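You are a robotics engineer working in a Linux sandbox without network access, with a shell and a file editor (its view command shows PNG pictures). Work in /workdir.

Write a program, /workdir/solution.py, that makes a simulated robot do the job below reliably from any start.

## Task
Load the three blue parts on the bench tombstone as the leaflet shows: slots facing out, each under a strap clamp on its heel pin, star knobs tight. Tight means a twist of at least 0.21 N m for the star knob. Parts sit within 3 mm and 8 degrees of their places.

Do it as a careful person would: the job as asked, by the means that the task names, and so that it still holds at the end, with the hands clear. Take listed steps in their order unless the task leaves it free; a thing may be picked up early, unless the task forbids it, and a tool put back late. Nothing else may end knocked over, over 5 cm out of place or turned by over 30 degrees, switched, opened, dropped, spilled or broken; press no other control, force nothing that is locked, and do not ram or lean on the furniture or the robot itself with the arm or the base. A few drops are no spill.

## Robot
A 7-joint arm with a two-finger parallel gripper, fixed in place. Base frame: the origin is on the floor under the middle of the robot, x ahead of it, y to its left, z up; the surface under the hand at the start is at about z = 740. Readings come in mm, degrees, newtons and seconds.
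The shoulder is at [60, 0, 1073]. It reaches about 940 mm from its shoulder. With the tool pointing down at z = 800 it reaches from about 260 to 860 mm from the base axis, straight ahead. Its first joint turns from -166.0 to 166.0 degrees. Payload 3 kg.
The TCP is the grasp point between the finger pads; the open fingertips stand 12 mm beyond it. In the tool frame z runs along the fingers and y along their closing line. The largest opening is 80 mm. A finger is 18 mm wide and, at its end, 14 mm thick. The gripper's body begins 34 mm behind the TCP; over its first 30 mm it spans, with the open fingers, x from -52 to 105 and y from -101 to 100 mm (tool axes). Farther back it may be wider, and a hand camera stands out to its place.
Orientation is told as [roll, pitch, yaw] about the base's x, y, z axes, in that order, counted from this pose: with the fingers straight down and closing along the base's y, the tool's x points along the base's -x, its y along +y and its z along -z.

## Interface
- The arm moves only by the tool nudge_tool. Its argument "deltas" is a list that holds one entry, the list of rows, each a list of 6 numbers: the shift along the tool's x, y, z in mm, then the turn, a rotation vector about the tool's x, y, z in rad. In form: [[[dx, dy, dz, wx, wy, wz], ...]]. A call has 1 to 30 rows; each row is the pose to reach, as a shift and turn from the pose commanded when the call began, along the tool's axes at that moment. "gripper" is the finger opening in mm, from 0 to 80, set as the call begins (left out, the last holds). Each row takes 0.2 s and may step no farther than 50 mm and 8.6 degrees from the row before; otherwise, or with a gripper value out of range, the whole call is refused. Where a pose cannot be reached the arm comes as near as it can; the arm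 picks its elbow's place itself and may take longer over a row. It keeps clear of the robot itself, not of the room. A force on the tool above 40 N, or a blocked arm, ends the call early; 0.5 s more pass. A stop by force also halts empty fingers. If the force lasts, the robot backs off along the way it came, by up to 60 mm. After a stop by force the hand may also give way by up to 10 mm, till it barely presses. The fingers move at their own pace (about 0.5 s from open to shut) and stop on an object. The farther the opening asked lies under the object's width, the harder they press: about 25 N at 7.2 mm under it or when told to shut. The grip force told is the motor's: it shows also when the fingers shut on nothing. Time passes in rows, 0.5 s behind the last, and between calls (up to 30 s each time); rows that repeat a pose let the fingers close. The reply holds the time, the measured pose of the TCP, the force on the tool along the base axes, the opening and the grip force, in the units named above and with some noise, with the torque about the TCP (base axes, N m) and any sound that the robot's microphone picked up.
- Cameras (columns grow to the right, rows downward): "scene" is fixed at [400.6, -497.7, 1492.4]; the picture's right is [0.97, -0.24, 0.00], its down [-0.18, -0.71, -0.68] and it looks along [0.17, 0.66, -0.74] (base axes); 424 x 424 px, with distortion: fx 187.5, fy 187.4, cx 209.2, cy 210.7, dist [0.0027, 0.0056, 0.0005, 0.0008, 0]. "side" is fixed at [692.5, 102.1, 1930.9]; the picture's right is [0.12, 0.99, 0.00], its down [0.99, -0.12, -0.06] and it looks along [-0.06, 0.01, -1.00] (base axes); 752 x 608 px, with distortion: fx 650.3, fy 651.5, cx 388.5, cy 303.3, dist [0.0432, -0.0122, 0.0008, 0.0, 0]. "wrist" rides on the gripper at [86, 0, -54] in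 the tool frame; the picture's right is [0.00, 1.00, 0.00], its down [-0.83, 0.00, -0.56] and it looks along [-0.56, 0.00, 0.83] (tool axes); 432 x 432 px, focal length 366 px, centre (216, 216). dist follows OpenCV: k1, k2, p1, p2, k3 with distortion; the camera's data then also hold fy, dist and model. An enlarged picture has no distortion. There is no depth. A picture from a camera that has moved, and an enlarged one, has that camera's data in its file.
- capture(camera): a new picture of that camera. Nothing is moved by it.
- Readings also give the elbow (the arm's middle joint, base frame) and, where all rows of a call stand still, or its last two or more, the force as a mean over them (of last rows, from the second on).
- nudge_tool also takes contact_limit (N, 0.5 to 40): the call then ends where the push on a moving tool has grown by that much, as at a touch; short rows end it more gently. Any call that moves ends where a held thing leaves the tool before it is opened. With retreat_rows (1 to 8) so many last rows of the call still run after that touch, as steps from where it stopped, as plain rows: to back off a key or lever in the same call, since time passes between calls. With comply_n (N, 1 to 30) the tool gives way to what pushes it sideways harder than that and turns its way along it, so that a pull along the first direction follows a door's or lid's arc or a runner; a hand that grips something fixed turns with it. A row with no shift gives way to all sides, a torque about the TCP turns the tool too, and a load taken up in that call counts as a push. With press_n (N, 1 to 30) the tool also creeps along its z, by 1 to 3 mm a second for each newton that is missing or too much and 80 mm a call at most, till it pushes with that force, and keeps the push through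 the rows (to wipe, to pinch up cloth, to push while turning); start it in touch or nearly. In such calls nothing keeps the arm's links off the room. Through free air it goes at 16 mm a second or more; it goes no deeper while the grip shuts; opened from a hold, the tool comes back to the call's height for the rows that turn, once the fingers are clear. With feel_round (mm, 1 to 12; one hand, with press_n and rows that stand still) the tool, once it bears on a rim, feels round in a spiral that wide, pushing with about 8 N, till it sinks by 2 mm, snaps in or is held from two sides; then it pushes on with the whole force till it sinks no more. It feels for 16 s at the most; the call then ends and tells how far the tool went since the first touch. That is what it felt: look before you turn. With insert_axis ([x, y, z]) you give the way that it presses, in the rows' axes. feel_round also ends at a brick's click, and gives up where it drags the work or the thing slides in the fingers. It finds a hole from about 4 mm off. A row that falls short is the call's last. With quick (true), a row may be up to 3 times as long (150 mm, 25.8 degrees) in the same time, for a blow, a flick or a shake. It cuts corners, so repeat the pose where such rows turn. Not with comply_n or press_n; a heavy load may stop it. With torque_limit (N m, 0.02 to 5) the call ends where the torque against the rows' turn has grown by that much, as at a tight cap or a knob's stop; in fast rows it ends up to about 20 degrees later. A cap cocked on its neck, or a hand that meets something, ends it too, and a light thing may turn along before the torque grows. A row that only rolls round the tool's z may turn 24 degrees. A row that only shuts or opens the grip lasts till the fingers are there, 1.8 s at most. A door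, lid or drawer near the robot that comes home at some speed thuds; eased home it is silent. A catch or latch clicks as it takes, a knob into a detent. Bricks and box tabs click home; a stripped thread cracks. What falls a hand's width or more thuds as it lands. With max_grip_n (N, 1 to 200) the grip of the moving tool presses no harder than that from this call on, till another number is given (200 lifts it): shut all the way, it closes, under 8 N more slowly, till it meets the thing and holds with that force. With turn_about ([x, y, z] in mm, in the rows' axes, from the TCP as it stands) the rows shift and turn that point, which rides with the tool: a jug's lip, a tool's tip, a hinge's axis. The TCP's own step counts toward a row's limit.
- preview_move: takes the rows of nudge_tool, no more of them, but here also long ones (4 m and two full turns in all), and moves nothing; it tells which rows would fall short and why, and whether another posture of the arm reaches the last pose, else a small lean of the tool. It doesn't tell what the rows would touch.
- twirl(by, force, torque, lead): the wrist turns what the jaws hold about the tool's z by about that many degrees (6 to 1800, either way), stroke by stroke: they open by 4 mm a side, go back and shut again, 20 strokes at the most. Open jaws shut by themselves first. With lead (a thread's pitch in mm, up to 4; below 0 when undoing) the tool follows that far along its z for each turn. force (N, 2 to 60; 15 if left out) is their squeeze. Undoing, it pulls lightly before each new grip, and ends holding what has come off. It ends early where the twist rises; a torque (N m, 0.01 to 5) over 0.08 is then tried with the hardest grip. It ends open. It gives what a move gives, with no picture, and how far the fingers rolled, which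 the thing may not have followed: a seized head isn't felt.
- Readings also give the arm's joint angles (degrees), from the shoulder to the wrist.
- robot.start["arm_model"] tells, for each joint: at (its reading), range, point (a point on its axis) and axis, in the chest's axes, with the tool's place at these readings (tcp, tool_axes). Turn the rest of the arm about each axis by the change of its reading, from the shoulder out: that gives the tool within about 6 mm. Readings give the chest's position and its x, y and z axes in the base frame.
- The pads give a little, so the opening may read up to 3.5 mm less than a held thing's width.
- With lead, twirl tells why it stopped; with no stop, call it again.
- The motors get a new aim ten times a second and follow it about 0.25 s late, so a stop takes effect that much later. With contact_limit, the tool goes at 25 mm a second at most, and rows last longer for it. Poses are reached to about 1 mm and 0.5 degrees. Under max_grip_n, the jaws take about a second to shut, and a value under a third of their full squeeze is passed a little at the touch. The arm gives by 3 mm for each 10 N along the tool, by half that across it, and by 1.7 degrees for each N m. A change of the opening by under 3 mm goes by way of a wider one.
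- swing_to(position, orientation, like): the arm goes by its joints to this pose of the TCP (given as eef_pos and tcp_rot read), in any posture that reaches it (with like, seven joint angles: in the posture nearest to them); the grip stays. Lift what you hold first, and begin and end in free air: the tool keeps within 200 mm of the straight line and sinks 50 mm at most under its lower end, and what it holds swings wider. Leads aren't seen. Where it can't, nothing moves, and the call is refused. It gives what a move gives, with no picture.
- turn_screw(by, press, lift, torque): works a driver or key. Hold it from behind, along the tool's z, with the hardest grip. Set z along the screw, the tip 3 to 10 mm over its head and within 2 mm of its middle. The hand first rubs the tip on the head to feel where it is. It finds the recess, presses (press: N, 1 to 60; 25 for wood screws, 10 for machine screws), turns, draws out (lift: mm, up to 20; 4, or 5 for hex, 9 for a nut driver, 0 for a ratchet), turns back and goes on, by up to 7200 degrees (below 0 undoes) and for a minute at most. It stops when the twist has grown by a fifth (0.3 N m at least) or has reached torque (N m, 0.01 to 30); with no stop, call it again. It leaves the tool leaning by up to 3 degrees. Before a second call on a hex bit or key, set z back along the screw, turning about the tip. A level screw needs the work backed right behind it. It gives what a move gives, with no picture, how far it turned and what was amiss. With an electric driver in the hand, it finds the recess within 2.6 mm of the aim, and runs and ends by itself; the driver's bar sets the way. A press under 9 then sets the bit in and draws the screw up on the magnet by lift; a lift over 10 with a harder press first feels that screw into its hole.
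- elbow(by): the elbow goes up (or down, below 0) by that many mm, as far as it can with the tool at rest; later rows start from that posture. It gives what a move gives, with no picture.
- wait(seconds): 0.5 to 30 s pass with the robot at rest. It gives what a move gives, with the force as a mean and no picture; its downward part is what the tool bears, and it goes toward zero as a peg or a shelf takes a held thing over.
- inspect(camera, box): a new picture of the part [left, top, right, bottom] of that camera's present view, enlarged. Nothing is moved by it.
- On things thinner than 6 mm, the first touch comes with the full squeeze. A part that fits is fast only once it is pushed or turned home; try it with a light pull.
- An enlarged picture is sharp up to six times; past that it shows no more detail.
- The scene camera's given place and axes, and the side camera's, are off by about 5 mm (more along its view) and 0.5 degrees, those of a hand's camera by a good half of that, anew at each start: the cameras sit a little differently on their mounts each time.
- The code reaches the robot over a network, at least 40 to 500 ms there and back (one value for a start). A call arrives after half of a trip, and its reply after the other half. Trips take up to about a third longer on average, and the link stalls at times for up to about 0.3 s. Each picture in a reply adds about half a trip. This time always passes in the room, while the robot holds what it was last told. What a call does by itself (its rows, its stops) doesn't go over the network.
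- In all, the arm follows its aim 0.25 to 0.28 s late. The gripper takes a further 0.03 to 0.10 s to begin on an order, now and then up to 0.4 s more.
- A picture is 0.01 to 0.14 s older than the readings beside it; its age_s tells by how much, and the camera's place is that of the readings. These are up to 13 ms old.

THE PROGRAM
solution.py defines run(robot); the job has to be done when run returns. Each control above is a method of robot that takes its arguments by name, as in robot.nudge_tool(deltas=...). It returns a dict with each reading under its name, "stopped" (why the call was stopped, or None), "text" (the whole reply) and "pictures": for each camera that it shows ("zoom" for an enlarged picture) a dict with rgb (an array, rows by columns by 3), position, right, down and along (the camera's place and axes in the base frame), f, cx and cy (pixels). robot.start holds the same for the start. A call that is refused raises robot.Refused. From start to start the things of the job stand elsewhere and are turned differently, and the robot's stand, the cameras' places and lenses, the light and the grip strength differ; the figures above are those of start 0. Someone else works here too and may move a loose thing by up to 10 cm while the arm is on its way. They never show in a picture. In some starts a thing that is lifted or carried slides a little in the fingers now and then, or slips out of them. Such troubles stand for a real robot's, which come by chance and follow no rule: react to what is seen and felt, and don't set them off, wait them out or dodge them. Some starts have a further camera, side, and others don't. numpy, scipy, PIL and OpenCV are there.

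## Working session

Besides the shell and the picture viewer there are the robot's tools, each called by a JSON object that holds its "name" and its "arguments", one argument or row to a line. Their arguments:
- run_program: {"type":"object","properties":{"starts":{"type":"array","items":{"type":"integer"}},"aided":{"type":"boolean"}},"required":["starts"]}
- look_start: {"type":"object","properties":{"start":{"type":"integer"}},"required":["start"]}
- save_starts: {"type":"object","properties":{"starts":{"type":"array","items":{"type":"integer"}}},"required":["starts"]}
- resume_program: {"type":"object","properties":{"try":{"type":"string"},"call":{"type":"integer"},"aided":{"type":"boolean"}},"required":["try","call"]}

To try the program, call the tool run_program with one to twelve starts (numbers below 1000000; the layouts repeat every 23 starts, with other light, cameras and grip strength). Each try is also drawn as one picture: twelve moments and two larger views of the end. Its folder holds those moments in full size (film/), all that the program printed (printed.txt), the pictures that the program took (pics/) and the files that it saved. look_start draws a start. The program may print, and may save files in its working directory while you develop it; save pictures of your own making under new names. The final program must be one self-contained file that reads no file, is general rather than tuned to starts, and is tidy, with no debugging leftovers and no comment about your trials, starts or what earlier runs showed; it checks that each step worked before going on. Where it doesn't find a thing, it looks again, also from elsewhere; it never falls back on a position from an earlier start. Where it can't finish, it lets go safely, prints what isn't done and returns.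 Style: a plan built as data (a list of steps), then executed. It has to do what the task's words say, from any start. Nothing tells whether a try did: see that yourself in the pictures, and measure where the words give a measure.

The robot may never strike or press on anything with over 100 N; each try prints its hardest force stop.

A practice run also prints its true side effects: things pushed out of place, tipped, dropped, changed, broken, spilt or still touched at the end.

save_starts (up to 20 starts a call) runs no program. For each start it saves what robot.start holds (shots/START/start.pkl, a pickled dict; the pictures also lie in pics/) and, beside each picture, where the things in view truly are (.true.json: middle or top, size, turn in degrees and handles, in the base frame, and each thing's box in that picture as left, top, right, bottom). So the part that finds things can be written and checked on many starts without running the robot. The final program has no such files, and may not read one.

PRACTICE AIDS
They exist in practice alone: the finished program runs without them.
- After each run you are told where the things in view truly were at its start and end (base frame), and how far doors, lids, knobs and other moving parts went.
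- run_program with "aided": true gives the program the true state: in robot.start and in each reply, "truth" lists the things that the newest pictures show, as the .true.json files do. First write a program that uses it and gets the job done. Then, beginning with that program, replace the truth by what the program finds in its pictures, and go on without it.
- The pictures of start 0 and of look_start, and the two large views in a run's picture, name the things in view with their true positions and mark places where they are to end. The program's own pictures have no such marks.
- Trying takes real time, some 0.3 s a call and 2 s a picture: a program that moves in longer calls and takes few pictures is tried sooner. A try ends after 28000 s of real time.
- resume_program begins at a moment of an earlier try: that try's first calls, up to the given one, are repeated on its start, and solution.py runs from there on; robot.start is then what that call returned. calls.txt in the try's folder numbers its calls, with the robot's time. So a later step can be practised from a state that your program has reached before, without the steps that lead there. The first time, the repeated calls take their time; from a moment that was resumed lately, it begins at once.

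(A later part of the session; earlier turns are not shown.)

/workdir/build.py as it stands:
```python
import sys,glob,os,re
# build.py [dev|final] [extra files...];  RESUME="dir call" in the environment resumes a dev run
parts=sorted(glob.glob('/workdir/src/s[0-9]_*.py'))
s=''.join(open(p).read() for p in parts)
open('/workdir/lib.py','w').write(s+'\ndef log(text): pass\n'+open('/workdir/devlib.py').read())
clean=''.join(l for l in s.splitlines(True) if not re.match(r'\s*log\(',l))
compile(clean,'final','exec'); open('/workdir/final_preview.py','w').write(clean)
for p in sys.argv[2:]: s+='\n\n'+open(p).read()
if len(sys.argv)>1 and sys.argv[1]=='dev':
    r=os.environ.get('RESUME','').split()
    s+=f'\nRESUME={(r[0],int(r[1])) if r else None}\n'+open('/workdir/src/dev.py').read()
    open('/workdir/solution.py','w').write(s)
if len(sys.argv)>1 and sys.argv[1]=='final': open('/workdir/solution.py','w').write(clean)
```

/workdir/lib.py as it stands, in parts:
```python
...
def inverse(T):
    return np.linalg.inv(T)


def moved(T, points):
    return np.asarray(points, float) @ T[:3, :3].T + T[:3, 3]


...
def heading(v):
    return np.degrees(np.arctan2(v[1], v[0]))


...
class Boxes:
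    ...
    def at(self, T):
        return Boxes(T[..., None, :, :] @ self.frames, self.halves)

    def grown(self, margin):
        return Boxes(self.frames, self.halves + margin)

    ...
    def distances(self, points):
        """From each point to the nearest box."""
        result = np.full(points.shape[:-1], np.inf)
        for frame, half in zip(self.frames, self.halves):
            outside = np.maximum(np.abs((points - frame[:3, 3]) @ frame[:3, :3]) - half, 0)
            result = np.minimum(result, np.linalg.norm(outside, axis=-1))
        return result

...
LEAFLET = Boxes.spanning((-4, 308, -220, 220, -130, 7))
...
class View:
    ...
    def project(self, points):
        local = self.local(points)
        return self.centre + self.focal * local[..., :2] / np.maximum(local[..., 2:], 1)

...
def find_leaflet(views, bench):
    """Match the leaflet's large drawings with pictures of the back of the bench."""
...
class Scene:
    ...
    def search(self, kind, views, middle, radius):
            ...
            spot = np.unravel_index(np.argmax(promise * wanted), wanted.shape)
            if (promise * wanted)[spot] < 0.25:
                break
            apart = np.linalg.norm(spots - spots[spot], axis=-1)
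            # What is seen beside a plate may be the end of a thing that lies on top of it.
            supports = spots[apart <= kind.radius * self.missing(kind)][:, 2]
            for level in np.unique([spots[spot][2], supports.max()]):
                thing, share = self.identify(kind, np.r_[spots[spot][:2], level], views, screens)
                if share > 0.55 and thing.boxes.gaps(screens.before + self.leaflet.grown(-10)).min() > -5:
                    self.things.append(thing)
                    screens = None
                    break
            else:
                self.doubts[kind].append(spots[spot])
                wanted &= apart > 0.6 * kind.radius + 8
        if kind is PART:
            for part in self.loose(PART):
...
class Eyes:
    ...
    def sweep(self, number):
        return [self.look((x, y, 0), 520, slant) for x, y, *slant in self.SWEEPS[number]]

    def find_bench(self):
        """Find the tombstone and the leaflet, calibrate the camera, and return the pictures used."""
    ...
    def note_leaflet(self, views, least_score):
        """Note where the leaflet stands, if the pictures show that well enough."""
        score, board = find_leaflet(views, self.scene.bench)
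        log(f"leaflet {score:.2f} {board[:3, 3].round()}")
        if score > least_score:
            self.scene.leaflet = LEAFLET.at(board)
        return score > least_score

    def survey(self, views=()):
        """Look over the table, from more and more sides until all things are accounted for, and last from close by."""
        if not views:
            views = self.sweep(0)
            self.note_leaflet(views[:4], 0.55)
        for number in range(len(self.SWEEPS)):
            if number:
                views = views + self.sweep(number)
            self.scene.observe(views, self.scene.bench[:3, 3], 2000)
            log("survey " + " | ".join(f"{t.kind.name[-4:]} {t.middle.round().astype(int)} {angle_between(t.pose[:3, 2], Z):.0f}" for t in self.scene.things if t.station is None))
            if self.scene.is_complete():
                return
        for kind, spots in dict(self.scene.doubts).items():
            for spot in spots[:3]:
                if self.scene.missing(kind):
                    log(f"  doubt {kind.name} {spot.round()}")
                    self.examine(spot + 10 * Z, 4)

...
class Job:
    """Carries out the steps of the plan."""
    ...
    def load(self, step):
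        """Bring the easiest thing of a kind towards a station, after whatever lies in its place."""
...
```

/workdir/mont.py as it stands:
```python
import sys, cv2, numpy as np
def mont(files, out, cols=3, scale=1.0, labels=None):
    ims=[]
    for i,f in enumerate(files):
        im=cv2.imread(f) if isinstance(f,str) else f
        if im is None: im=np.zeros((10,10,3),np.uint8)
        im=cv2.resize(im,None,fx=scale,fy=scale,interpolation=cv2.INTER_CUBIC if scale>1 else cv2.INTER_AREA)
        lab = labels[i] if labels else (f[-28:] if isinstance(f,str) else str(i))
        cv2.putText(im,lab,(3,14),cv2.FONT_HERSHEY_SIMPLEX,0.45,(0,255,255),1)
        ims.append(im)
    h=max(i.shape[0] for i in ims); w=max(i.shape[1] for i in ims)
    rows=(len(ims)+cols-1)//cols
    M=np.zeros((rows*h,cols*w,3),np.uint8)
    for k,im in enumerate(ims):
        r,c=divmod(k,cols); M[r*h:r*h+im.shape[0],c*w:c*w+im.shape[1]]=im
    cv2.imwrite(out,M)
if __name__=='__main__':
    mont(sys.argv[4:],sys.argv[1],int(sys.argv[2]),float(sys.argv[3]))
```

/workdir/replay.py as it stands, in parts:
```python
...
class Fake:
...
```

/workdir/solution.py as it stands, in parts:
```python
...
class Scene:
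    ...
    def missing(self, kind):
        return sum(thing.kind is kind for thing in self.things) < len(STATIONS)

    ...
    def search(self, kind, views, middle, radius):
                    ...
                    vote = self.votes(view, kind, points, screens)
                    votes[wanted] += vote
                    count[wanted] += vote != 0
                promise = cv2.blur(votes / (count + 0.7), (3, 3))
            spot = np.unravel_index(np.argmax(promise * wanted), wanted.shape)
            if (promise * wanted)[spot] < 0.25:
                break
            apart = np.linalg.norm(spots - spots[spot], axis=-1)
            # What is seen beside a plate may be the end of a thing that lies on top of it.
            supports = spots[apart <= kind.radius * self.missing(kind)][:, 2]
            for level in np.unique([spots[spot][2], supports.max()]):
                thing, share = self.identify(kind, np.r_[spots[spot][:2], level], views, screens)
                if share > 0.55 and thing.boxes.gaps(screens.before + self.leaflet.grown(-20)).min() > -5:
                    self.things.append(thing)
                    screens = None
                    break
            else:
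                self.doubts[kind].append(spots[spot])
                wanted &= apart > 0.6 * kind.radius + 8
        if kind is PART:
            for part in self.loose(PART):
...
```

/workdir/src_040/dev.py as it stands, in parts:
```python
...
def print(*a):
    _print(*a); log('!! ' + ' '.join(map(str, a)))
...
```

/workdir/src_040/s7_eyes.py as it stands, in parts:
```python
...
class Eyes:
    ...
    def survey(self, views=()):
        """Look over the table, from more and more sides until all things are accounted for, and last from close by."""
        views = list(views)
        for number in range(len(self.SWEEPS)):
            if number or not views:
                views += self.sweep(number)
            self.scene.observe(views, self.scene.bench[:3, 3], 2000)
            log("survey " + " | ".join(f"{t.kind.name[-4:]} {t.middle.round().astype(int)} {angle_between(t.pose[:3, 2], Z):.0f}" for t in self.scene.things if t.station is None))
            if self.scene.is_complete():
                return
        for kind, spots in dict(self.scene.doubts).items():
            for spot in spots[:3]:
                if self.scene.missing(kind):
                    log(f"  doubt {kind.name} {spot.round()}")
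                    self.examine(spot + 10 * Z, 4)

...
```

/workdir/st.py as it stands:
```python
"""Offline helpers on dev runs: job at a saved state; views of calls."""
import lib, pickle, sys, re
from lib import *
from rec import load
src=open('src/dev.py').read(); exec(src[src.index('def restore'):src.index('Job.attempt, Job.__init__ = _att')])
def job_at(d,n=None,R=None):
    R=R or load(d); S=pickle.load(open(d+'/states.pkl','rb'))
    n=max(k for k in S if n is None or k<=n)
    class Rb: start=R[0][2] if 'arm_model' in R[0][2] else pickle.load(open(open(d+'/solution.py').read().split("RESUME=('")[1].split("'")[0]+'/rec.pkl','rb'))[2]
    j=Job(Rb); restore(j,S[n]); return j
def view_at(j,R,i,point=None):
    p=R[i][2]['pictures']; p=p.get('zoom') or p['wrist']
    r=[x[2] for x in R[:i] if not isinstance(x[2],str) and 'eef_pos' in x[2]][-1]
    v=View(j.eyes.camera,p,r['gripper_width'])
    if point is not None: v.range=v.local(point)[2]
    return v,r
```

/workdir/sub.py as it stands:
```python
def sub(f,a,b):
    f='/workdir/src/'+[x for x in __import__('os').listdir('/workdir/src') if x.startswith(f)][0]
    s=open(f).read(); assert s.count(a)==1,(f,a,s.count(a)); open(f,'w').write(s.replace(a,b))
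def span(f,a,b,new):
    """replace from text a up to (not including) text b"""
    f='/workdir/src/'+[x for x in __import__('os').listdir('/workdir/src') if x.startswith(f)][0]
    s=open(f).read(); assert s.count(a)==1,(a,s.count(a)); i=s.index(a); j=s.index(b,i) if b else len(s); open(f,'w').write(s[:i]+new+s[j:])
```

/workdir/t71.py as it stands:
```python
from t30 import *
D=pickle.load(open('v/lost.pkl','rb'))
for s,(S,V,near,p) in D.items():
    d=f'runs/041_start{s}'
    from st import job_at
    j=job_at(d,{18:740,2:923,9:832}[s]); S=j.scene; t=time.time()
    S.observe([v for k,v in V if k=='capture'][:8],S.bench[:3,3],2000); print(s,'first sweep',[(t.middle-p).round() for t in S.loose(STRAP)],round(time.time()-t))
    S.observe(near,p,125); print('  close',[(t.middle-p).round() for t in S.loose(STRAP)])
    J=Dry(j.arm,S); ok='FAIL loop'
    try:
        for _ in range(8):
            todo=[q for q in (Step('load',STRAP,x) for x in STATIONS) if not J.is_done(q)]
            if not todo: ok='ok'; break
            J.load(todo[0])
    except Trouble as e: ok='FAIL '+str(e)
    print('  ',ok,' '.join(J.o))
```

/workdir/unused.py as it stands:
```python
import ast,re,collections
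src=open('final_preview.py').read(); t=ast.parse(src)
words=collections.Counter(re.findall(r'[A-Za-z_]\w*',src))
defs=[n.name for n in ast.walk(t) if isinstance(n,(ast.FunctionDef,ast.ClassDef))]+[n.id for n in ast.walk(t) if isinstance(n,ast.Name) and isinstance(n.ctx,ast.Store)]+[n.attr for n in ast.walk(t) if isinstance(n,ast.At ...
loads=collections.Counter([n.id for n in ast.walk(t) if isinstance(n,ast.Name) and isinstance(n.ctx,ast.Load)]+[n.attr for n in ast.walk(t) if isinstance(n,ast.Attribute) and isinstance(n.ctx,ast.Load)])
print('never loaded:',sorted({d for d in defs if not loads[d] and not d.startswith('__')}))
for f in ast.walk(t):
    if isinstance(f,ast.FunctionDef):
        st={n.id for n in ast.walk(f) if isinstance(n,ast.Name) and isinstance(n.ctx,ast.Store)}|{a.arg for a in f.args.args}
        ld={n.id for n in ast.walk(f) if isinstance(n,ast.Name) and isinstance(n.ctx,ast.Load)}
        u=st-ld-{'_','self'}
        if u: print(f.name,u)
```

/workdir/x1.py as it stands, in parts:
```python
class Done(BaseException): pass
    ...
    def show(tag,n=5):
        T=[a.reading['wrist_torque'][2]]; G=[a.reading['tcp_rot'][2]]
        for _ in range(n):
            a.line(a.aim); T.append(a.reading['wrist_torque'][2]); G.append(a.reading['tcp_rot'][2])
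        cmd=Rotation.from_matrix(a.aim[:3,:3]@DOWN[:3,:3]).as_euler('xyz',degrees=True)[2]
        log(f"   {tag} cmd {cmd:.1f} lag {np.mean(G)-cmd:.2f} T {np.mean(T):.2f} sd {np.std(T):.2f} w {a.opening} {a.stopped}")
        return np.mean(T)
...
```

```bash
cd /workdir && export OMP_NUM_THREADS=1 OPENBLAS_NUM_THREADS=1 && python3 - <<'E'
from sub import *
sub('s7','''        if not views:
            views = self.sweep(0)
            self.note_leaflet(views[:4], 0.55)
        for number in range(len(self.SWEEPS)):
            if number:
                views = views + self.sweep(number)
''','''        views = list(views)
        for number in range(len(self.SWEEPS)):
            if number or not views:
                views += self.sweep(number)
            if number == 2:
                # What is still missing may have fallen on the leaflet and pushed it back.
                self.note_leaflet(views, 0.5)
''')
sub('s4','self.leaflet.grown(-10)','self.leaflet.grown(-20)')
E
python3 build.py; cat > t75.py <<'E'
from st import *
import time
for d,p in (('runs/043_start9',(830,-54,748)),('runs/041_start18',(783,-54,748)),('runs/041_start2',(511,-641,748)),('runs/041_start9',None),('runs/043_start20',None),('runs/041_start5',None),('runs/041_start12',None)):
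    R=load(d); j=job_at(d,None,R)
    if j.scene.bench is None:
        import replay
        f=replay.Fake.__new__(replay.Fake); f.R=R; f.start=R[0][2]; f.i=1; j=Job(f); j.eyes.find_bench()
    b=j.scene.bench; show=lambda B:(moved(inverse(b),B[:3,3]).round()[:2],round(heading((inverse(b)@B)[:3,1])-90))
    caps=[i for i in range(len(R)) if R[i][0]=='capture']; V={i:view_at(j,R,i)[0] for i in caps}
    spot=moved(b,[110,330,0]); starts=[k for k,i in enumerate(caps) if np.linalg.norm(V[i].project(spot)-216)<12 and k+25<=len(caps)]
    k=starts[-1]; t=time.time(); score,B=find_leaflet([V[i] for i in caps[k:k+25]],b)
    print(d,'first',show(j.scene.leaflet.frames[0]@inverse(LEAFLET.frames[0])),'now',round(score,2),show(B),round(time.time()-t,1),'s',p and LEAFLET.at(B).distances(np.array(p,float)).round())
E
timeout 400 python3 -u t75.py
```

```text
runs/043_start9 first (array([ 228., -257.]), 8) now 0.68 (array([ 268., -234.]), -2) 3.9 s 37.0
runs/041_start18 first (array([ 211., -194.]), 2) now 0.7 (array([ 233., -186.]), -4) 3.8 s 48.0
runs/041_start2 first (array([ 244., -218.]), -2) now 0.73 (array([ 262., -218.]), -2) 3.6 s 39.0
runs/041_start9 first (array([ 228., -257.]), 8) now 0.7 (array([ 228., -257.]), 8) 3.6 s None
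runs/043_start20 first (array([ 234., -258.]), 0) now 0.71 (array([ 234., -258.]), 0) 3.8 s None
runs/041_start5 first (array([ 214., -290.]), 2) now 0.68 (array([ 224., -282.]), -2) 3.7 s None
runs/041_start12 first (array([ 223., -162.]), -4) now 0.7 (array([ 223., -162.]), -4) 4.0 s None
```

```bash
cd /workdir && export OMP_NUM_THREADS=1 OPENBLAS_NUM_THREADS=1 && python3 - <<'E'
from sub import *
sub('s4','''            # What is seen beside a plate may be the end of a thing that lies on top of it.
            supports = spots[apart <= kind.radius * self.missing(kind)][:, 2]
            for level in np.unique([spots[spot][2], supports.max()]):
''','''            levels = [spots[spot][2]]
            if self.missing(kind):
                # What shows beside a plate may be the end of a thing that lies on top of it.
                levels.append(spots[apart < kind.radius][:, 2].max())
            for level in np.unique(levels):
''')
E
python3 build.py final && cp -r src src_045 && cp solution.py final_045.py && python3 unused.py; awk 'length>120' solution.py; diff final_042.py solution.py; timeout 200 python3 -u t71.py
```

```text
never loaded: ['_', 'run', 'withdraw']
993,996c993,1003
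<             thing, share = self.identify(kind, spots[spot], views, screens)
<             if share > 0.55 and thing.boxes.gaps(screens.before + self.leaflet).min() > -5:
<                 self.things.append(thing)
<                 screens = None
---
>             apart = np.linalg.norm(spots - spots[spot], axis=-1)
>             levels = [spots[spot][2]]
>             if self.missing(kind):
>                 # What shows beside a plate may be the end of a thing that lies on top of it.
>                 levels.append(spots[apart < kind.radius][:, 2].max())
>             for level in np.unique(levels):
>                 thing, share = self.identify(kind, np.r_[spots[spot][:2], level], views, screens)
>                 if share > 0.55 and thing.boxes.gaps(screens.before + self.leaflet.grown(-20)).min() > -5:
>                     self.things.append(thing)
>                     screens = None
>                     break
999c1006
<                 wanted &= np.linalg.norm(spots - spots[spot], axis=-1) > 0.6 * kind.radius + 8
---
>                 wanted &= apart > 0.6 * kind.radius + 8
1415c1422,1423
<         for spot, margin in ((middle, 0), (middle, -3), (nearest + 8 * unit(middle - nearest), 0)):
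---
>         inward = unit(middle - nearest)
>         for spot, margin in ((middle, 0), (middle, -3), (nearest + 8 * inward, 0), (nearest + 2 * inward, -2)):
1423c1431,1432
<         ways = [(0, -7), (0, 0), (0, 7)] + [(lean, -9 * np.sign(lean)) for lean in (-25, -15, -7, 7, 15, 25, 40, 52)]
---
>         leans = (-25, -15, -7, 7, 15, 25, 32, 40, 46, 52)
>         ways = [(0, -7), (0, 0), (0, 7)] + [(lean, -9 * np.sign(lean)) for lean in leans]
1497,1498c1506
<         score, board = find_leaflet(views[2:3] + views[5:9], self.scene.bench)
<         if share < 0.5 or score < 0.35:
---
>         if share < 0.5 or not self.note_leaflet(views[2:3] + views[5:9], 0.35):
1500d1507
<         self.scene.leaflet = LEAFLET.at(board)
1502a1510,1516
>     def note_leaflet(self, views, least_score):
>         """Note where the leaflet stands, if the pictures show that well enough."""
>         score, board = find_leaflet(views, self.scene.bench)
>         if score > least_score:
>             self.scene.leaflet = LEAFLET.at(board)
>         return score > least_score
> 
1508a1523,1525
>             if number == 2:
>                 # What is still missing may have fallen on the leaflet and pushed it back.
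>                 self.note_leaflet(views, 0.5)
18 first sweep [array([-0., -0., -0.])] 5
  close [array([ 0., -0.,  0.])]
   ok drag50 [8>8 t180>180] [30>60 t180>90] [60>30 t90>0]
2 first sweep [array([-0., -0., -0.])] 4
  close [array([-0., -0.,  0.])]
   ok [15>15 t0>0]
9 first sweep [] 5
  close [array([ 0.,  0., -0.])]
   ok [2>0 t178>180] [30>60 t180>90] [60>30 t90>0]
```

{"name": "run_program", "arguments": {
  "starts": [288,289,290,291,292,293,294,295,296,297,298,309]
}}

```text
start 288: the program ran to its end; ended at 1742 s after 555 calls; force stops 0; side effects: none; picture: runs/045_start288/film.png
truly, at the start (base frame, mm): blue part middle [663.0, -281.0, 792.0], turned 143.0 degrees; heel pin middle [412.0, -278.0, 749.0], turned 18.0 degrees; strap clamp middle [220.0, -687.0, 748.0], turned 131.0 degrees; blue part middle [565.0, -145.0, 792.0], turned 6.0 degrees; heel pin middle [97.0, -765.0, 757.0], turned -166.0 degrees; strap clamp middle [319.0, -292.0, 748.0], turned 167.0 degrees; blue part middle [811.0, -281.0, 804.0], turned -92.0 degrees; heel pin middle [207.0, -593.0, 757.0], turned 147.0 degrees; strap clamp middle [537.0, -578.0, 748.0], turned 105.0 degrees; star knob middle [329.0, -812.0, 750.0], turned -141.0 degrees; star knob middle [174.0, -767.0, 750.0], turned 127.0 degrees; star knob middle [335.0, -647.0, 750.0], turned -159.0 degrees
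truly, at the end (base frame, mm): blue part middle [428.0, -471.0, 850.0], turned -135.0 degrees; heel pin middle [471.0, -513.0, 889.0], turned 107.0 degrees; strap clamp middle [451.0, -492.0, 910.0], turned -135.0 degrees; blue part middle [492.0, -407.0, 850.0], turned -135.0 degrees; heel pin middle [534.0, -450.0, 889.0], turned 159.0 degrees; strap clamp middle [514.0, -429.0, 910.0], turned -135.0 degrees; blue part middle [556.0, -343.0, 850.0], turned -135.0 degrees; heel pin middle [598.0, -386.0, 889.0], turned 153.0 degrees; strap clamp middle [577.0, -366.0, 910.0], turned -135.0 degrees; star knob middle [450.0, -492.0, 928.0], turned -26.0 degrees; star knob middle [513.0, -429.0, 928.0], turned -93.0 degrees; star knob middle [577.0, -365.0, 928.0], turned 88.0 degrees
load strap clamp at the left station: the strap clamp did not come up well
The tombstone is loaded and the knobs are tight.

start 289: the program ran to its end; ended at 1810 s after 618 calls; force stops 0; side effects: none; picture: runs/045_start289/film.png
truly, at the start (base frame, mm): blue part middle [535.0, 434.0, 792.0], turned -153.0 degrees; heel pin middle [716.0, -54.0, 757.0], turned -128.0 degrees; strap clamp middle [665.0, -235.0, 748.0], turned -45.0 degrees; blue part middle [576.0, 322.0, 804.0], turned -110.0 degrees; heel pin middle [749.0, 46.0, 749.0], turned 87.0 degrees; strap clamp middle [399.0, -60.0, 748.0], turned -175.0 degrees; blue part middle [814.0, 356.0, 754.0], turned -69.0 degrees; heel pin middle [789.0, -301.0, 757.0], turned -19.0 degrees; strap clamp middle [683.0, -351.0, 748.0], turned -96.0 degrees; star knob middle [560.0, -385.0, 750.0], turned 103.0 degrees; star knob middle [703.0, -425.0, 750.0], turned -137.0 degrees; star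 knob middle [629.0, -425.0, 750.0], turned 152.0 degrees
truly, at the end (base frame, mm): blue part middle [585.0, 150.0, 850.0], turned -90.0 degrees; heel pin middle [646.0, 150.0, 889.0], turned -155.0 degrees; strap clamp middle [617.0, 151.0, 910.0], turned -90.0 degrees; blue part middle [585.0, 60.0, 850.0], turned -90.0 degrees; heel pin middle [646.0, -30.0, 889.0], turned -160.0 degrees; strap clamp middle [617.0, -31.0, 910.0], turned -90.0 degrees; blue part middle [586.0, -30.0, 850.0], turned 90.0 degrees; heel pin middle [646.0, 60.0, 889.0], turned -171.0 degrees; strap clamp middle [617.0, 60.0, 910.0], turned -91.0 degrees; star knob middle [616.0, -30.0, 928.0], turned 15.0 degrees; star knob middle [616.0, 150.0, 928.0], turned 18.0 degrees; star knob middle [616.0, 60.0, 928.0], turned -106.0 degrees
load blue part at the middle station: the blue part did not come up well
load star knob at the left station: the star knob did not come up well
load star knob at the right station: the arm was stopped on its way (the held thing left the tool; the commanded pose is now the measured one)
The tombstone is loaded and the knobs are tight.

start 290: the program ran to its end; ended at 1325 s after 471 calls; force stops 0; side effects: none; picture: runs/045_start290/film.png
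truly, at the start (base frame, mm): blue part middle [614.0, 340.0, 804.0], turned -18.0 degrees; heel pin middle [733.0, 108.0, 757.0], turned 72.0 degrees; strap clamp middle [749.0, -249.0, 748.0], turned -46.0 degrees; blue part middle [823.0, 382.0, 766.0], turned -5.0 degrees; heel pin middle [506.0, 4.0, 757.0], turned 71.0 degrees; strap clamp middle [620.0, -419.0, 748.0], turned -46.0 degrees; blue part middle [464.0, 300.0, 792.0], turned 9.0 degrees; heel pin middle [441.0, -189.0, 757.0], turned 54.0 degrees; strap clamp middle [464.0, -127.0, 748.0], turned -122.0 degrees; star knob middle [745.0, -341.0, 750.0], turned -171.0 degrees; star knob middle [769.0, -108.0, 750.0], turned 59.0 degrees; star knob middle [544.0, -370.0, 750.0], turned -128.0 degrees
truly, at the end (base frame, mm): blue part middle [586.0, 150.0, 850.0], turned -90.0 degrees; heel pin middle [646.0, 150.0, 889.0], turned -93.0 degrees; strap clamp middle [616.0, -29.0, 910.0], turned -90.0 degrees; blue part middle [585.0, -30.0, 850.0], turned 90.0 degrees; heel pin middle [646.0, -30.0, 889.0], turned 34.0 degrees; strap clamp middle [617.0, 60.0, 910.0], turned -91.0 degrees; blue part middle [585.0, 60.0, 850.0], turned -90.0 degrees; heel pin middle [646.0, 60.0, 889.0], turned 9.0 degrees; strap clamp middle [617.0, 150.0, 910.0], turned -90.0 degrees; star knob middle [616.0, 150.0, 928.0], turned 91.0 degrees; star knob middle [616.0, -30.0, 928.0], turned 150.0 degrees; star knob middle [616.0, 60.0, 928.0], turned -32.0 degrees
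The tombstone is loaded and the knobs are tight.

start 291: the program ran to its end; ended at 1219 s after 444 calls; force stops 0; side effects: none; picture: runs/045_start291/film.png
truly, at the start (base frame, mm): blue part middle [708.0, 387.0, 804.0], turned -134.0 degrees; heel pin middle [865.0, -81.0, 757.0], turned 60.0 degrees; strap clamp middle [644.0, -223.0, 748.0], turned -12.0 degrees; blue part middle [638.0, 399.0, 804.0], turned -125.0 degrees; heel pin middle [820.0, 112.0, 757.0], turned 116.0 degrees; strap clamp middle [726.0, -219.0, 748.0], turned 66.0 degrees; blue part middle [813.0, 184.0, 792.0], turned -112.0 degrees; heel pin middle [628.0, -151.0, 757.0], turned -124.0 degrees; strap clamp middle [783.0, -347.0, 748.0], turned -105.0 degrees; star knob middle [539.0, 72.0, 750.0], turned -35.0 degrees; star knob middle [505.0, -274.0, 750.0], turned -146.0 degrees; star knob middle [731.0, -407.0, 750.0], turned -87.0 degrees
truly, at the end (base frame, mm): blue part middle [636.0, 110.0, 850.0], turned -90.0 degrees; heel pin middle [696.0, 200.0, 889.0], turned -139.0 degrees; strap clamp middle [667.0, 200.0, 910.0], turned -89.0 degrees; blue part middle [636.0, 20.0, 850.0], turned -90.0 degrees; heel pin middle [696.0, 110.0, 889.0], turned 86.0 degrees; strap clamp middle [667.0, 110.0, 910.0], turned -90.0 degrees; blue part middle [636.0, 200.0, 850.0], turned -90.0 degrees; heel pin middle [696.0, 20.0, 889.0], turned -36.0 degrees; strap clamp middle [667.0, 20.0, 910.0], turned -90.0 degrees; star knob middle [666.0, 200.0, 928.0], turned 77.0 degrees; star knob middle [666.0, 110.0, 928.0], turned 23.0 degrees; star knob middle [666.0, 20.0, 928.0], turned -39.0 degrees
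The tombstone is loaded and the knobs are tight.

start 292: the program ran to its end; ended at 1385 s after 433 calls; force stops 0; side effects: none; picture: runs/045_start292/film.png
truly, at the start (base frame, mm): blue part middle [671.0, 406.0, 804.0], turned -66.0 degrees; heel pin middle [703.0, -211.0, 757.0], turned -83.0 degrees; strap clamp middle [419.0, -151.0, 748.0], turned -46.0 degrees; blue part middle [781.0, 310.0, 792.0], turned 135.0 degrees; heel pin middle [722.0, 18.0, 757.0], turned -178.0 degrees; strap clamp middle [730.0, -390.0, 748.0], turned -98.0 degrees; blue part middle [794.0, 122.0, 792.0], turned 125.0 degrees; heel pin middle [698.0, -270.0, 757.0], turned -149.0 degrees; strap clamp middle [533.0, -213.0, 748.0], turned -153.0 degrees; star knob middle [472.0, 70.0, 750.0], turned -135.0 degrees; star knob middle [596.0, -365.0, 750.0], turned -11.0 degrees; star knob middle [470.0, -393.0, 750.0], turned -165.0 degrees
truly, at the end (base frame, mm): blue part middle [585.0, 110.0, 850.0], turned -90.0 degrees; heel pin middle [646.0, 200.0, 889.0], turned -136.0 degrees; strap clamp middle [617.0, 200.0, 910.0], turned -90.0 degrees; blue part middle [586.0, 20.0, 850.0], turned -90.0 degrees; heel pin middle [646.0, 20.0, 889.0], turned 137.0 degrees; strap clamp middle [617.0, 20.0, 910.0], turned -90.0 degrees; blue part middle [586.0, 200.0, 850.0], turned -90.0 degrees; heel pin middle [646.0, 110.0, 889.0], turned -135.0 degrees; strap clamp middle [617.0, 111.0, 910.0], turned -90.0 degrees; star knob middle [616.0, 20.0, 928.0], turned -46.0 degrees; star knob middle [616.0, 200.0, 928.0], turned 140.0 degrees; star knob middle [616.0, 110.0, 928.0], turned 17.0 degrees
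load strap clamp at the right station: the strap clamp is not where it was
The tombstone is loaded and the knobs are tight.

start 293: the program ran to its end; ended at 1665 s after 647 calls; force stops 0; side effects: none; picture: runs/045_start293/film.png
truly, at the start (base frame, mm): blue part middle [706.0, 250.0, 804.0], turned 54.0 degrees; heel pin middle [636.0, -247.0, 757.0], turned -15.0 degrees; strap clamp middle [706.0, -477.0, 748.0], turned 172.0 degrees; blue part middle [512.0, 131.0, 754.0], turned 130.0 degrees; heel pin middle [764.0, -157.0, 757.0], turned 161.0 degrees; strap clamp middle [505.0, -405.0, 748.0], turned -72.0 degrees; blue part middle [793.0, 121.0, 792.0], turned 91.0 degrees; heel pin middle [615.0, -307.0, 757.0], turned -135.0 degrees; strap clamp middle [811.0, -248.0, 748.0], turned 60.0 degrees; star knob middle [840.0, -63.0, 750.0], turned 74.0 degrees; star knob middle [666.0, -369.0, 750.0], turned 161.0 degrees; star knob middle [528.0, -192.0, 750.0], turned 93.0 degrees
truly, at the end (base frame, mm): blue part middle [635.0, -40.0, 850.0], turned -90.0 degrees; heel pin middle [696.0, 50.0, 889.0], turned -94.0 degrees; strap clamp middle [667.0, -131.0, 910.0], turned -90.0 degrees; blue part middle [636.0, -130.0, 850.0], turned -90.0 degrees; heel pin middle [696.0, -130.0, 889.0], turned 156.0 degrees; strap clamp middle [667.0, -40.0, 910.0], turned -90.0 degrees; blue part middle [635.0, 50.0, 850.0], turned -90.0 degrees; heel pin middle [696.0, -40.0, 889.0], turned 161.0 degrees; strap clamp middle [667.0, 51.0, 910.0], turned -90.0 degrees; star knob middle [666.0, -130.0, 928.0], turned 134.0 degrees; star knob middle [666.0, -40.0, 928.0], turned 18.0 degrees; star knob middle [666.0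, 50.0, 928.0], turned -44.0 degrees
load blue part at the right station: the blue part did not come up well
load star knob at the left station: the arm was stopped on its way (the held thing left the tool; the commanded pose is now the measured one)
load star knob at the right station: the arm was stopped on its way (the held thing left the tool; the commanded pose is now the measured one)
The tombstone is loaded and the knobs are tight.

start 294: the program ran to its end; ended at 1715 s after 579 calls; force stops 0; side effects: none; picture: runs/045_start294/film.png
truly, at the start (base frame, mm): blue part middle [656.0, 274.0, 792.0], turned -152.0 degrees; heel pin middle [722.0, -123.0, 757.0], turned -52.0 degrees; strap clamp middle [682.0, -241.0, 748.0], turned -7.0 degrees; blue part middle [756.0, 295.0, 792.0], turned 12.0 degrees; heel pin middle [431.0, 128.0, 757.0], turned -6.0 degrees; strap clamp middle [385.0, -86.0, 748.0], turned -15.0 degrees; blue part middle [675.0, 450.0, 792.0], turned -9.0 degrees; heel pin middle [536.0, -227.0, 757.0], turned -9.0 degrees; strap clamp middle [688.0, -466.0, 748.0], turned 90.0 degrees; star knob middle [560.0, -346.0, 750.0], turned -21.0 degrees; star knob middle [456.0, -83.0, 750.0], turned -31.0 degrees; star knob middle [636.0, -403.0, 750.0], turned 122.0 degrees
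truly, at the end (base frame, mm): blue part middle [586.0, 150.0, 850.0], turned -90.0 degrees; heel pin middle [646.0, 150.0, 889.0], turned -4.0 degrees; strap clamp middle [616.0, 151.0, 910.0], turned -90.0 degrees; blue part middle [585.0, 60.0, 850.0], turned -90.0 degrees; heel pin middle [646.0, 60.0, 889.0], turned -159.0 degrees; strap clamp middle [618.0, -30.0, 910.0], turned -90.0 degrees; blue part middle [586.0, -30.0, 850.0], turned -90.0 degrees; heel pin middle [646.0, -30.0, 889.0], turned -149.0 degrees; strap clamp middle [617.0, 60.0, 910.0], turned -90.0 degrees; star knob middle [616.0, 60.0, 928.0], turned 138.0 degrees; star knob middle [616.0, -30.0, 928.0], turned 8.0 degrees; star knob middle [616.0, 150.0, 928.0], turned -42.0 degrees
load heel pin at the middle station: the arm was stopped on its way (the held thing left the tool; the commanded pose is now the measured one)
load heel pin at the middle station: something is in the way
load strap clamp at the left station: the strap clamp is not where it was
load star knob at the middle station: the arm was stopped on its way (the held thing left the tool; the commanded pose is now the measured one)
The tombstone is loaded and the knobs are tight.

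start 295: the program ran to its end; ended at 1388 s after 454 calls; force stops 0; side effects: none; picture: runs/045_start295/film.png
truly, at the start (base frame, mm): blue part middle [757.0, 314.0, 792.0], turned -79.0 degrees; heel pin middle [496.0, 18.0, 757.0], turned -104.0 degrees; strap clamp middle [793.0, -50.0, 748.0], turned -94.0 degrees; blue part middle [674.0, 328.0, 792.0], turned -142.0 degrees; heel pin middle [795.0, -106.0, 757.0], turned 32.0 degrees; strap clamp middle [752.0, -409.0, 748.0], turned 62.0 degrees; blue part middle [680.0, 505.0, 792.0], turned -173.0 degrees; heel pin middle [547.0, -136.0, 757.0], turned 156.0 degrees; strap clamp middle [522.0, -72.0, 748.0], turned 58.0 degrees; star knob middle [783.0, -152.0, 750.0], turned -175.0 degrees; star knob middle [795.0, 160.0, 750.0], turned 101.0 degrees; star knob middle [451.0, -204.0, 750.0], turned 7.0 degrees
truly, at the end (base frame, mm): blue part middle [635.0, 110.0, 850.0], turned -90.0 degrees; heel pin middle [696.0, 110.0, 889.0], turned -150.0 degrees; strap clamp middle [668.0, 200.0, 910.0], turned -90.0 degrees; blue part middle [635.0, 200.0, 850.0], turned -91.0 degrees; heel pin middle [696.0, 200.0, 889.0], turned 114.0 degrees; strap clamp middle [667.0, 110.0, 910.0], turned -90.0 degrees; blue part middle [636.0, 20.0, 850.0], turned -90.0 degrees; heel pin middle [696.0, 20.0, 889.0], turned 164.0 degrees; strap clamp middle [668.0, 20.0, 910.0], turned -90.0 degrees; star knob middle [666.0, 20.0, 928.0], turned -45.0 degrees; star knob middle [666.0, 110.0, 928.0], turned -49.0 degrees; star knob middle [666.0, 200.0, 928.0], turned -23.0 degrees
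The tombstone is loaded and the knobs are tight.

start 296: the program ran to its end; ended at 1441 s after 475 calls; force stops 0; side effects: none; picture: runs/045_start296/film.png
truly, at the start (base frame, mm): blue part middle [702.0, 332.0, 792.0], turned -178.0 degrees; heel pin middle [462.0, -201.0, 757.0], turned -43.0 degrees; strap clamp middle [802.0, -3.0, 748.0], turned 78.0 degrees; blue part middle [626.0, 506.0, 792.0], turned 165.0 degrees; heel pin middle [515.0, 224.0, 757.0], turned -34.0 degrees; strap clamp middle [697.0, -243.0, 748.0], turned 12.0 degrees; blue part middle [534.0, 288.0, 792.0], turned -109.0 degrees; heel pin middle [779.0, -236.0, 757.0], turned 25.0 degrees; strap clamp middle [807.0, -106.0, 748.0], turned -132.0 degrees; star knob middle [606.0, -230.0, 750.0], turned 97.0 degrees; star knob middle [646.0, -335.0, 750.0], turned -140.0 degrees; star knob middle [798.0, -340.0, 750.0], turned -1.0 degrees
truly, at the end (base frame, mm): blue part middle [635.0, 20.0, 850.0], turned -90.0 degrees; heel pin middle [696.0, 20.0, 889.0], turned 56.0 degrees; strap clamp middle [668.0, 19.0, 910.0], turned -90.0 degrees; blue part middle [635.0, 200.0, 850.0], turned -90.0 degrees; heel pin middle [696.0, 200.0, 889.0], turned -26.0 degrees; strap clamp middle [667.0, 110.0, 910.0], turned -90.0 degrees; blue part middle [635.0, 110.0, 850.0], turned -90.0 degrees; heel pin middle [696.0, 110.0, 889.0], turned 20.0 degrees; strap clamp middle [667.0, 200.0, 910.0], turned -90.0 degrees; star knob middle [666.0, 200.0, 928.0], turned 149.0 degrees; star knob middle [666.0, 110.0, 928.0], turned -90.0 degrees; star knob middle [666.0, 20.0, 928.0], turned -152.0 degrees
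The tombstone is loaded and the knobs are tight.

start 297: the program ran to its end; ended at 1509 s after 559 calls; force stops 0; side effects: none; picture: runs/045_start297/film.png
truly, at the start (base frame, mm): blue part middle [449.0, 446.0, 766.0], turned 18.0 degrees; heel pin middle [772.0, 149.0, 757.0], turned 117.0 degrees; strap clamp middle [652.0, -184.0, 748.0], turned 86.0 degrees; blue part middle [630.0, 361.0, 775.0], turned -162.0 degrees; heel pin middle [508.0, 2.0, 757.0], turned -5.0 degrees; strap clamp middle [449.0, -77.0, 748.0], turned 6.0 degrees; blue part middle [761.0, 398.0, 792.0], turned 93.0 degrees; heel pin middle [602.0, -135.0, 757.0], turned -6.0 degrees; strap clamp middle [628.0, -334.0, 748.0], turned 24.0 degrees; star knob middle [786.0, -52.0, 750.0], turned -180.0 degrees; star knob middle [805.0, -277.0, 750.0], turned -155.0 degrees; star knob middle [746.0, -128.0, 750.0], turned 118.0 degrees
truly, at the end (base frame, mm): blue part middle [586.0, 250.0, 850.0], turned -90.0 degrees; heel pin middle [646.0, 250.0, 889.0], turned 85.0 degrees; strap clamp middle [618.0, 70.0, 910.0], turned -90.0 degrees; blue part middle [586.0, 70.0, 850.0], turned -90.0 degrees; heel pin middle [646.0, 70.0, 889.0], turned 148.0 degrees; strap clamp middle [617.0, 160.0, 910.0], turned -90.0 degrees; blue part middle [585.0, 160.0, 850.0], turned -90.0 degrees; heel pin middle [646.0, 160.0, 889.0], turned -4.0 degrees; strap clamp middle [617.0, 250.0, 910.0], turned -89.0 degrees; star knob middle [616.0, 250.0, 928.0], turned -43.0 degrees; star knob middle [616.0, 70.0, 928.0], turned 78.0 degrees; star knob middle [616.0, 160.0, 928.0], turned -163.0 degrees
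The tombstone is loaded and the knobs are tight.

start 298: the program ran to its end; ended at 1519 s after 498 calls; force stops 0; side effects: none; picture: runs/045_start298/film.png
truly, at the start (base frame, mm): blue part middle [607.0, 419.0, 754.0], turned 155.0 degrees; heel pin middle [447.0, -175.0, 757.0], turned 158.0 degrees; strap clamp middle [346.0, -276.0, 748.0], turned 22.0 degrees; blue part middle [534.0, 373.0, 754.0], turned 0.0 degrees; heel pin middle [484.0, -48.0, 757.0], turned -143.0 degrees; strap clamp middle [453.0, -356.0, 748.0], turned 170.0 degrees; blue part middle [741.0, 130.0, 792.0], turned 131.0 degrees; heel pin middle [476.0, -265.0, 749.0], turned 89.0 degrees; strap clamp middle [617.0, -563.0, 748.0], turned 40.0 degrees; star knob middle [674.0, -370.0, 750.0], turned -121.0 degrees; star knob middle [779.0, -469.0, 750.0], turned -125.0 degrees; star knob middle [504.0, -375.0, 750.0], turned 91.0 degrees
truly, at the end (base frame, mm): blue part middle [586.0, -130.0, 850.0], turned 89.0 degrees; heel pin middle [646.0, 50.0, 889.0], turned -64.0 degrees; strap clamp middle [618.0, -40.0, 910.0], turned -90.0 degrees; blue part middle [585.0, 50.0, 850.0], turned 90.0 degrees; heel pin middle [646.0, -40.0, 889.0], turned -124.0 degrees; strap clamp middle [617.0, -131.0, 910.0], turned -90.0 degrees; blue part middle [585.0, -40.0, 850.0], turned -90.0 degrees; heel pin middle [646.0, -130.0, 889.0], turned 117.0 degrees; strap clamp middle [617.0, 49.0, 910.0], turned -90.0 degrees; star knob middle [616.0, -40.0, 928.0], turned -43.0 degrees; star knob middle [616.0, -130.0, 928.0], turned 138.0 degrees; star knob middle [616.0, 50.0, 928.0], turned -162.0 degrees
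The tombstone is loaded and the knobs are tight.

start 309: the program ran to its end; ended at 2366 s after 895 calls; force stops 0; side effects: none; picture: runs/045_start309/film.png
truly, at the start (base frame, mm): blue part middle [556.0, 488.0, 792.0], turned 27.0 degrees; heel pin middle [721.0, -169.0, 757.0], turned -30.0 degrees; strap clamp middle [544.0, 92.0, 748.0], turned -170.0 degrees; blue part middle [789.0, 277.0, 792.0], turned 52.0 degrees; heel pin middle [419.0, -197.0, 757.0], turned 93.0 degrees; strap clamp middle [676.0, -271.0, 748.0], turned -61.0 degrees; blue part middle [863.0, 333.0, 766.0], turned 162.0 degrees; heel pin middle [729.0, -84.0, 757.0], turned -113.0 degrees; strap clamp middle [646.0, -437.0, 748.0], turned 95.0 degrees; star knob middle [814.0, 77.0, 750.0], turned 137.0 degrees; star knob middle [841.0, -285.0, 750.0], turned 56.0 degrees; star knob middle [810.0, -58.0, 750.0], turned 43.0 degrees
truly, at the end (base frame, mm): blue part middle [635.0, 110.0, 850.0], turned -90.0 degrees; heel pin middle [696.0, 200.0, 889.0], turned 51.0 degrees; strap clamp middle [667.0, 20.0, 910.0], turned -90.0 degrees; blue part middle [636.0, 200.0, 850.0], turned 90.0 degrees; heel pin middle [696.0, 110.0, 889.0], turned 49.0 degrees; strap clamp middle [667.0, 199.0, 910.0], turned -90.0 degrees; blue part middle [636.0, 20.0, 850.0], turned 90.0 degrees; heel pin middle [696.0, 20.0, 889.0], turned 149.0 degrees; strap clamp middle [667.0, 110.0, 910.0], turned -90.0 degrees; star knob middle [666.0, 110.0, 928.0], turned -103.0 degrees; star knob middle [666.0, 200.0, 928.0], turned -162.0 degrees; star knob middle [666.0, 20.0, 928.0], turned 75.0 degrees
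load blue part at the left station: the arm was stopped on its way (the held thing left the tool; the commanded pose is now the measured one)
load blue part at the left station: the blue part did not come up well
load star knob at the middle station: the arm was stopped on its way (the held thing left the tool; the commanded pose is now the measured one)
load star knob at the middle station: the arm was stopped on its way (the held thing left the tool; the commanded pose is now the measured one)
load star knob at the middle station: the arm was stopped on its way (the held thing left the tool; the commanded pose is now the measured one)
load star knob at the right station: the arm was stopped on its way (the held thing left the tool; the commanded pose is now the measured one)
The tombstone is loaded and the knobs are tight.
```

View /workdir/runs/045_start309/film.png

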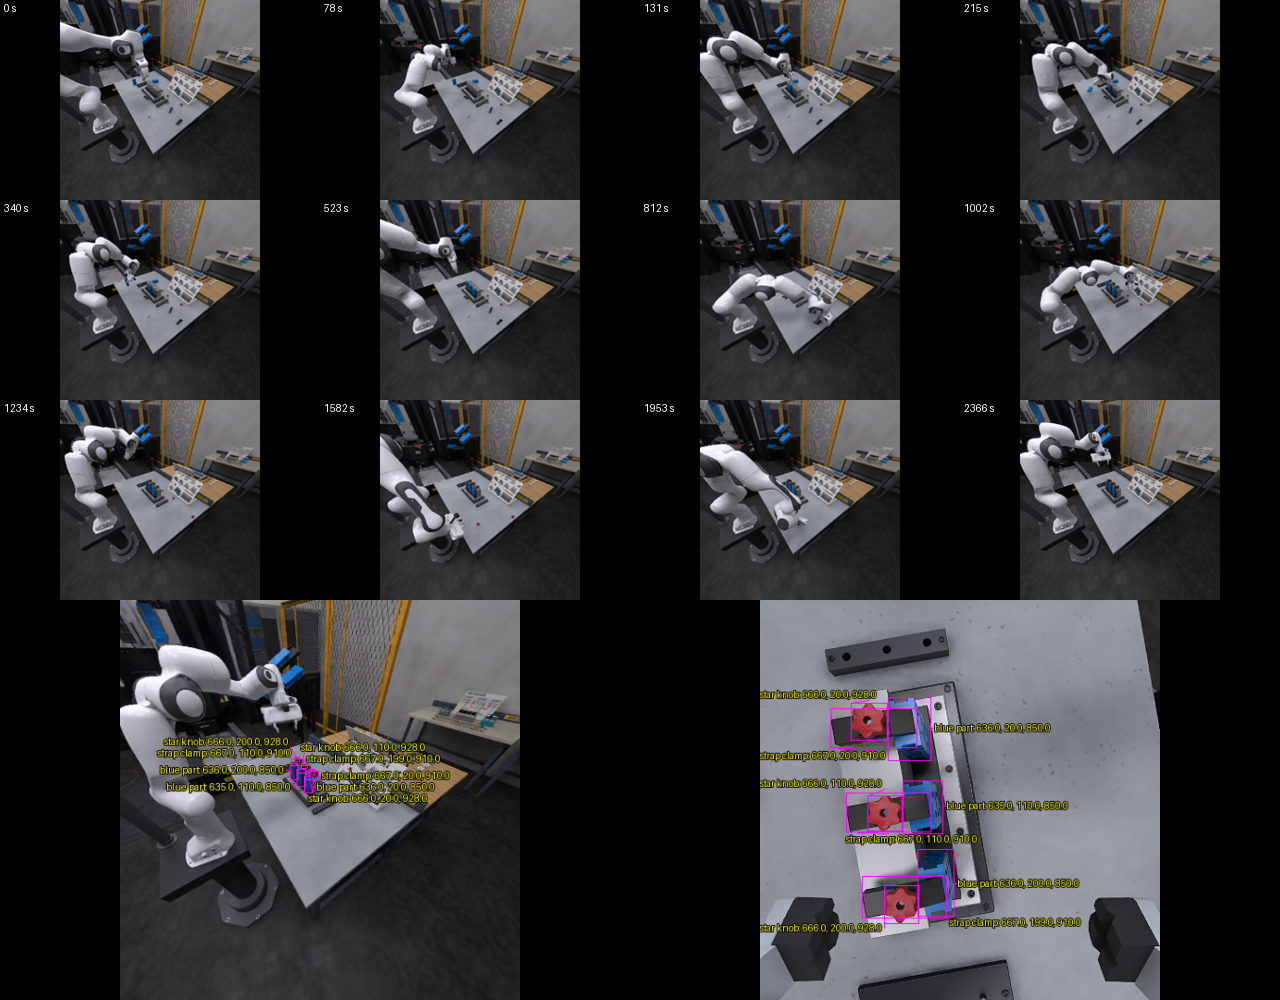

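```bash
cd /workdir; cmp solution.py runs/045_start309/solution.py && cmp solution.py final_045.py && echo identical; grep -n "open(\|pickle\|truth\|import " solution.py; grep -n "#" solution.py | grep -v -- "-----" | cut -c1-150; cat runs/045_start*/printed.txt | sed 's/^[^:]*: //; s/the \(blue part\|heel pin\|strap clamp\|star knob\)/X/' | sort | uniq -c
F=""; for s in 309 298 289 290; do F="$F $(ls runs/045_start$s/pics/*zoom.png | sort -V | tail -4 | head -1)"; done; python3 mont.py v/m.png 4 1 $F
```

```text
identical
12:from dataclasses import dataclass
13:from functools import partial
14:from itertools import product
16:import cv2
17:import numpy as np
18:from scipy.ndimage import map_coordinates
19:from scipy.spatial.transform import Rotation
199:# The bench frame has its origin on the table under the middle of the tombstone's
200:# loading face; x runs into the tombstone and z up.
203:STATION_NAMES = {0.0: "middle", 90.0: "left", -90.0: "right"}    # by their y
220:# The leaflet's frame: x runs up the slanted board from the middle of its foot.
223:# Its large drawings: from and to along x, from and to along y, darkness.
241:    # Along the sixth axis, back along the fifth, radius.
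468:            # Blur lets the brighter side of an edge spill over the darker one.
687:# A thing's frame has its origin at the foot of its hole or shank, and the bench's axes once it is in place.
694:    pieces: list        # convex pieces, for its outline
695:    boxes: Boxes        # for keeping clear of it
696:    rests: list         # (rotation, turn after which it looks the same) for each way that it can lie
697:    seat: tuple         # x and z of its place in the bench frame
698:    depth: float        # how far it slides, on its dowel or stud or in its hole, to get there
744:# The slots in a part's face: middle and half size, along its y and z.
777:# How far a fit may shift a thing along x, y, z and turn it about them.
900:        self.doubts = {}    # for each kind, spots where the last search saw its colour but could not make out a thing
996:                # What shows beside a plate may be the end of a thing that lies on top of it.
1220:    stagings: list      # (way to lie, tilt that it may be let go with)
1261:    pose: np.ndarray    # the thing's pose, or a twin of it by symmetry
1262:    grasp: Grasps       # one grasp, in that pose's frame
1273:    # The hand may come askew to a thing that is hemmed in. It may then sit crooked, so it is set down and taken anew.
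1315:            # Where the fingertips would meet the block, the pin is left to slide the last of its way.
1321:            # It is turned about the tool's axis, and the last joint needs room for that.
1470:    # Spots in the bench frame to look at, with the slant of the line of sight.
1524:                # What is still missing may have fallen on the leaflet and pushed it back.
1564:        # Beyond the fingers, faces are seen at a glancing angle and shine too much to show their colour.
1631:    AHEAD = 55.0        # of the tombstone's face, where a part is brought before it is fitted
1788:    TIGHT, AMPLY_TIGHT = 0.22, 0.28     # N m, as the mean of five readings
1789:    FIRMEST = 0.6                       # N m
1791:    HIGHEST, LOWEST = 16.0, 8.0     # of the grasp point, over the top of the stud
1792:    WOUND_BACK = -110.0             # the last joint, with room for a long turn
     12 The tombstone is loaded and the knobs are tight.
      5 X did not come up well
      2 X is not where it was
      1 something is in the way
     10 the arm was stopped on its way (the held thing left the tool; the commanded pose is now the measured one)
```

View /workdir/v/m.png

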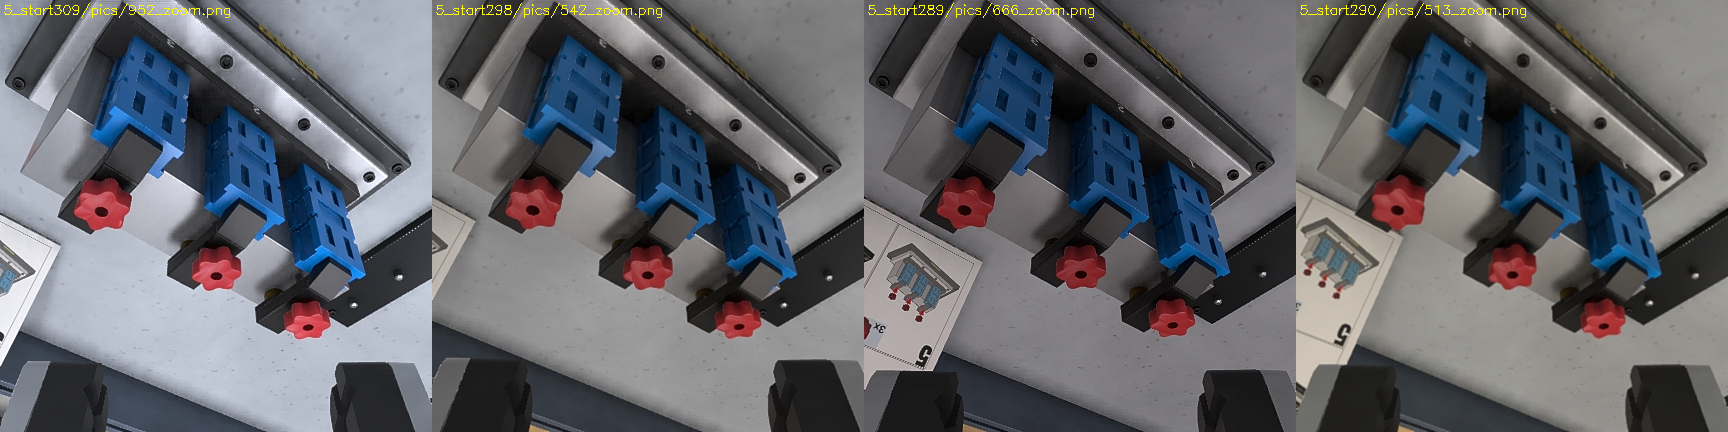

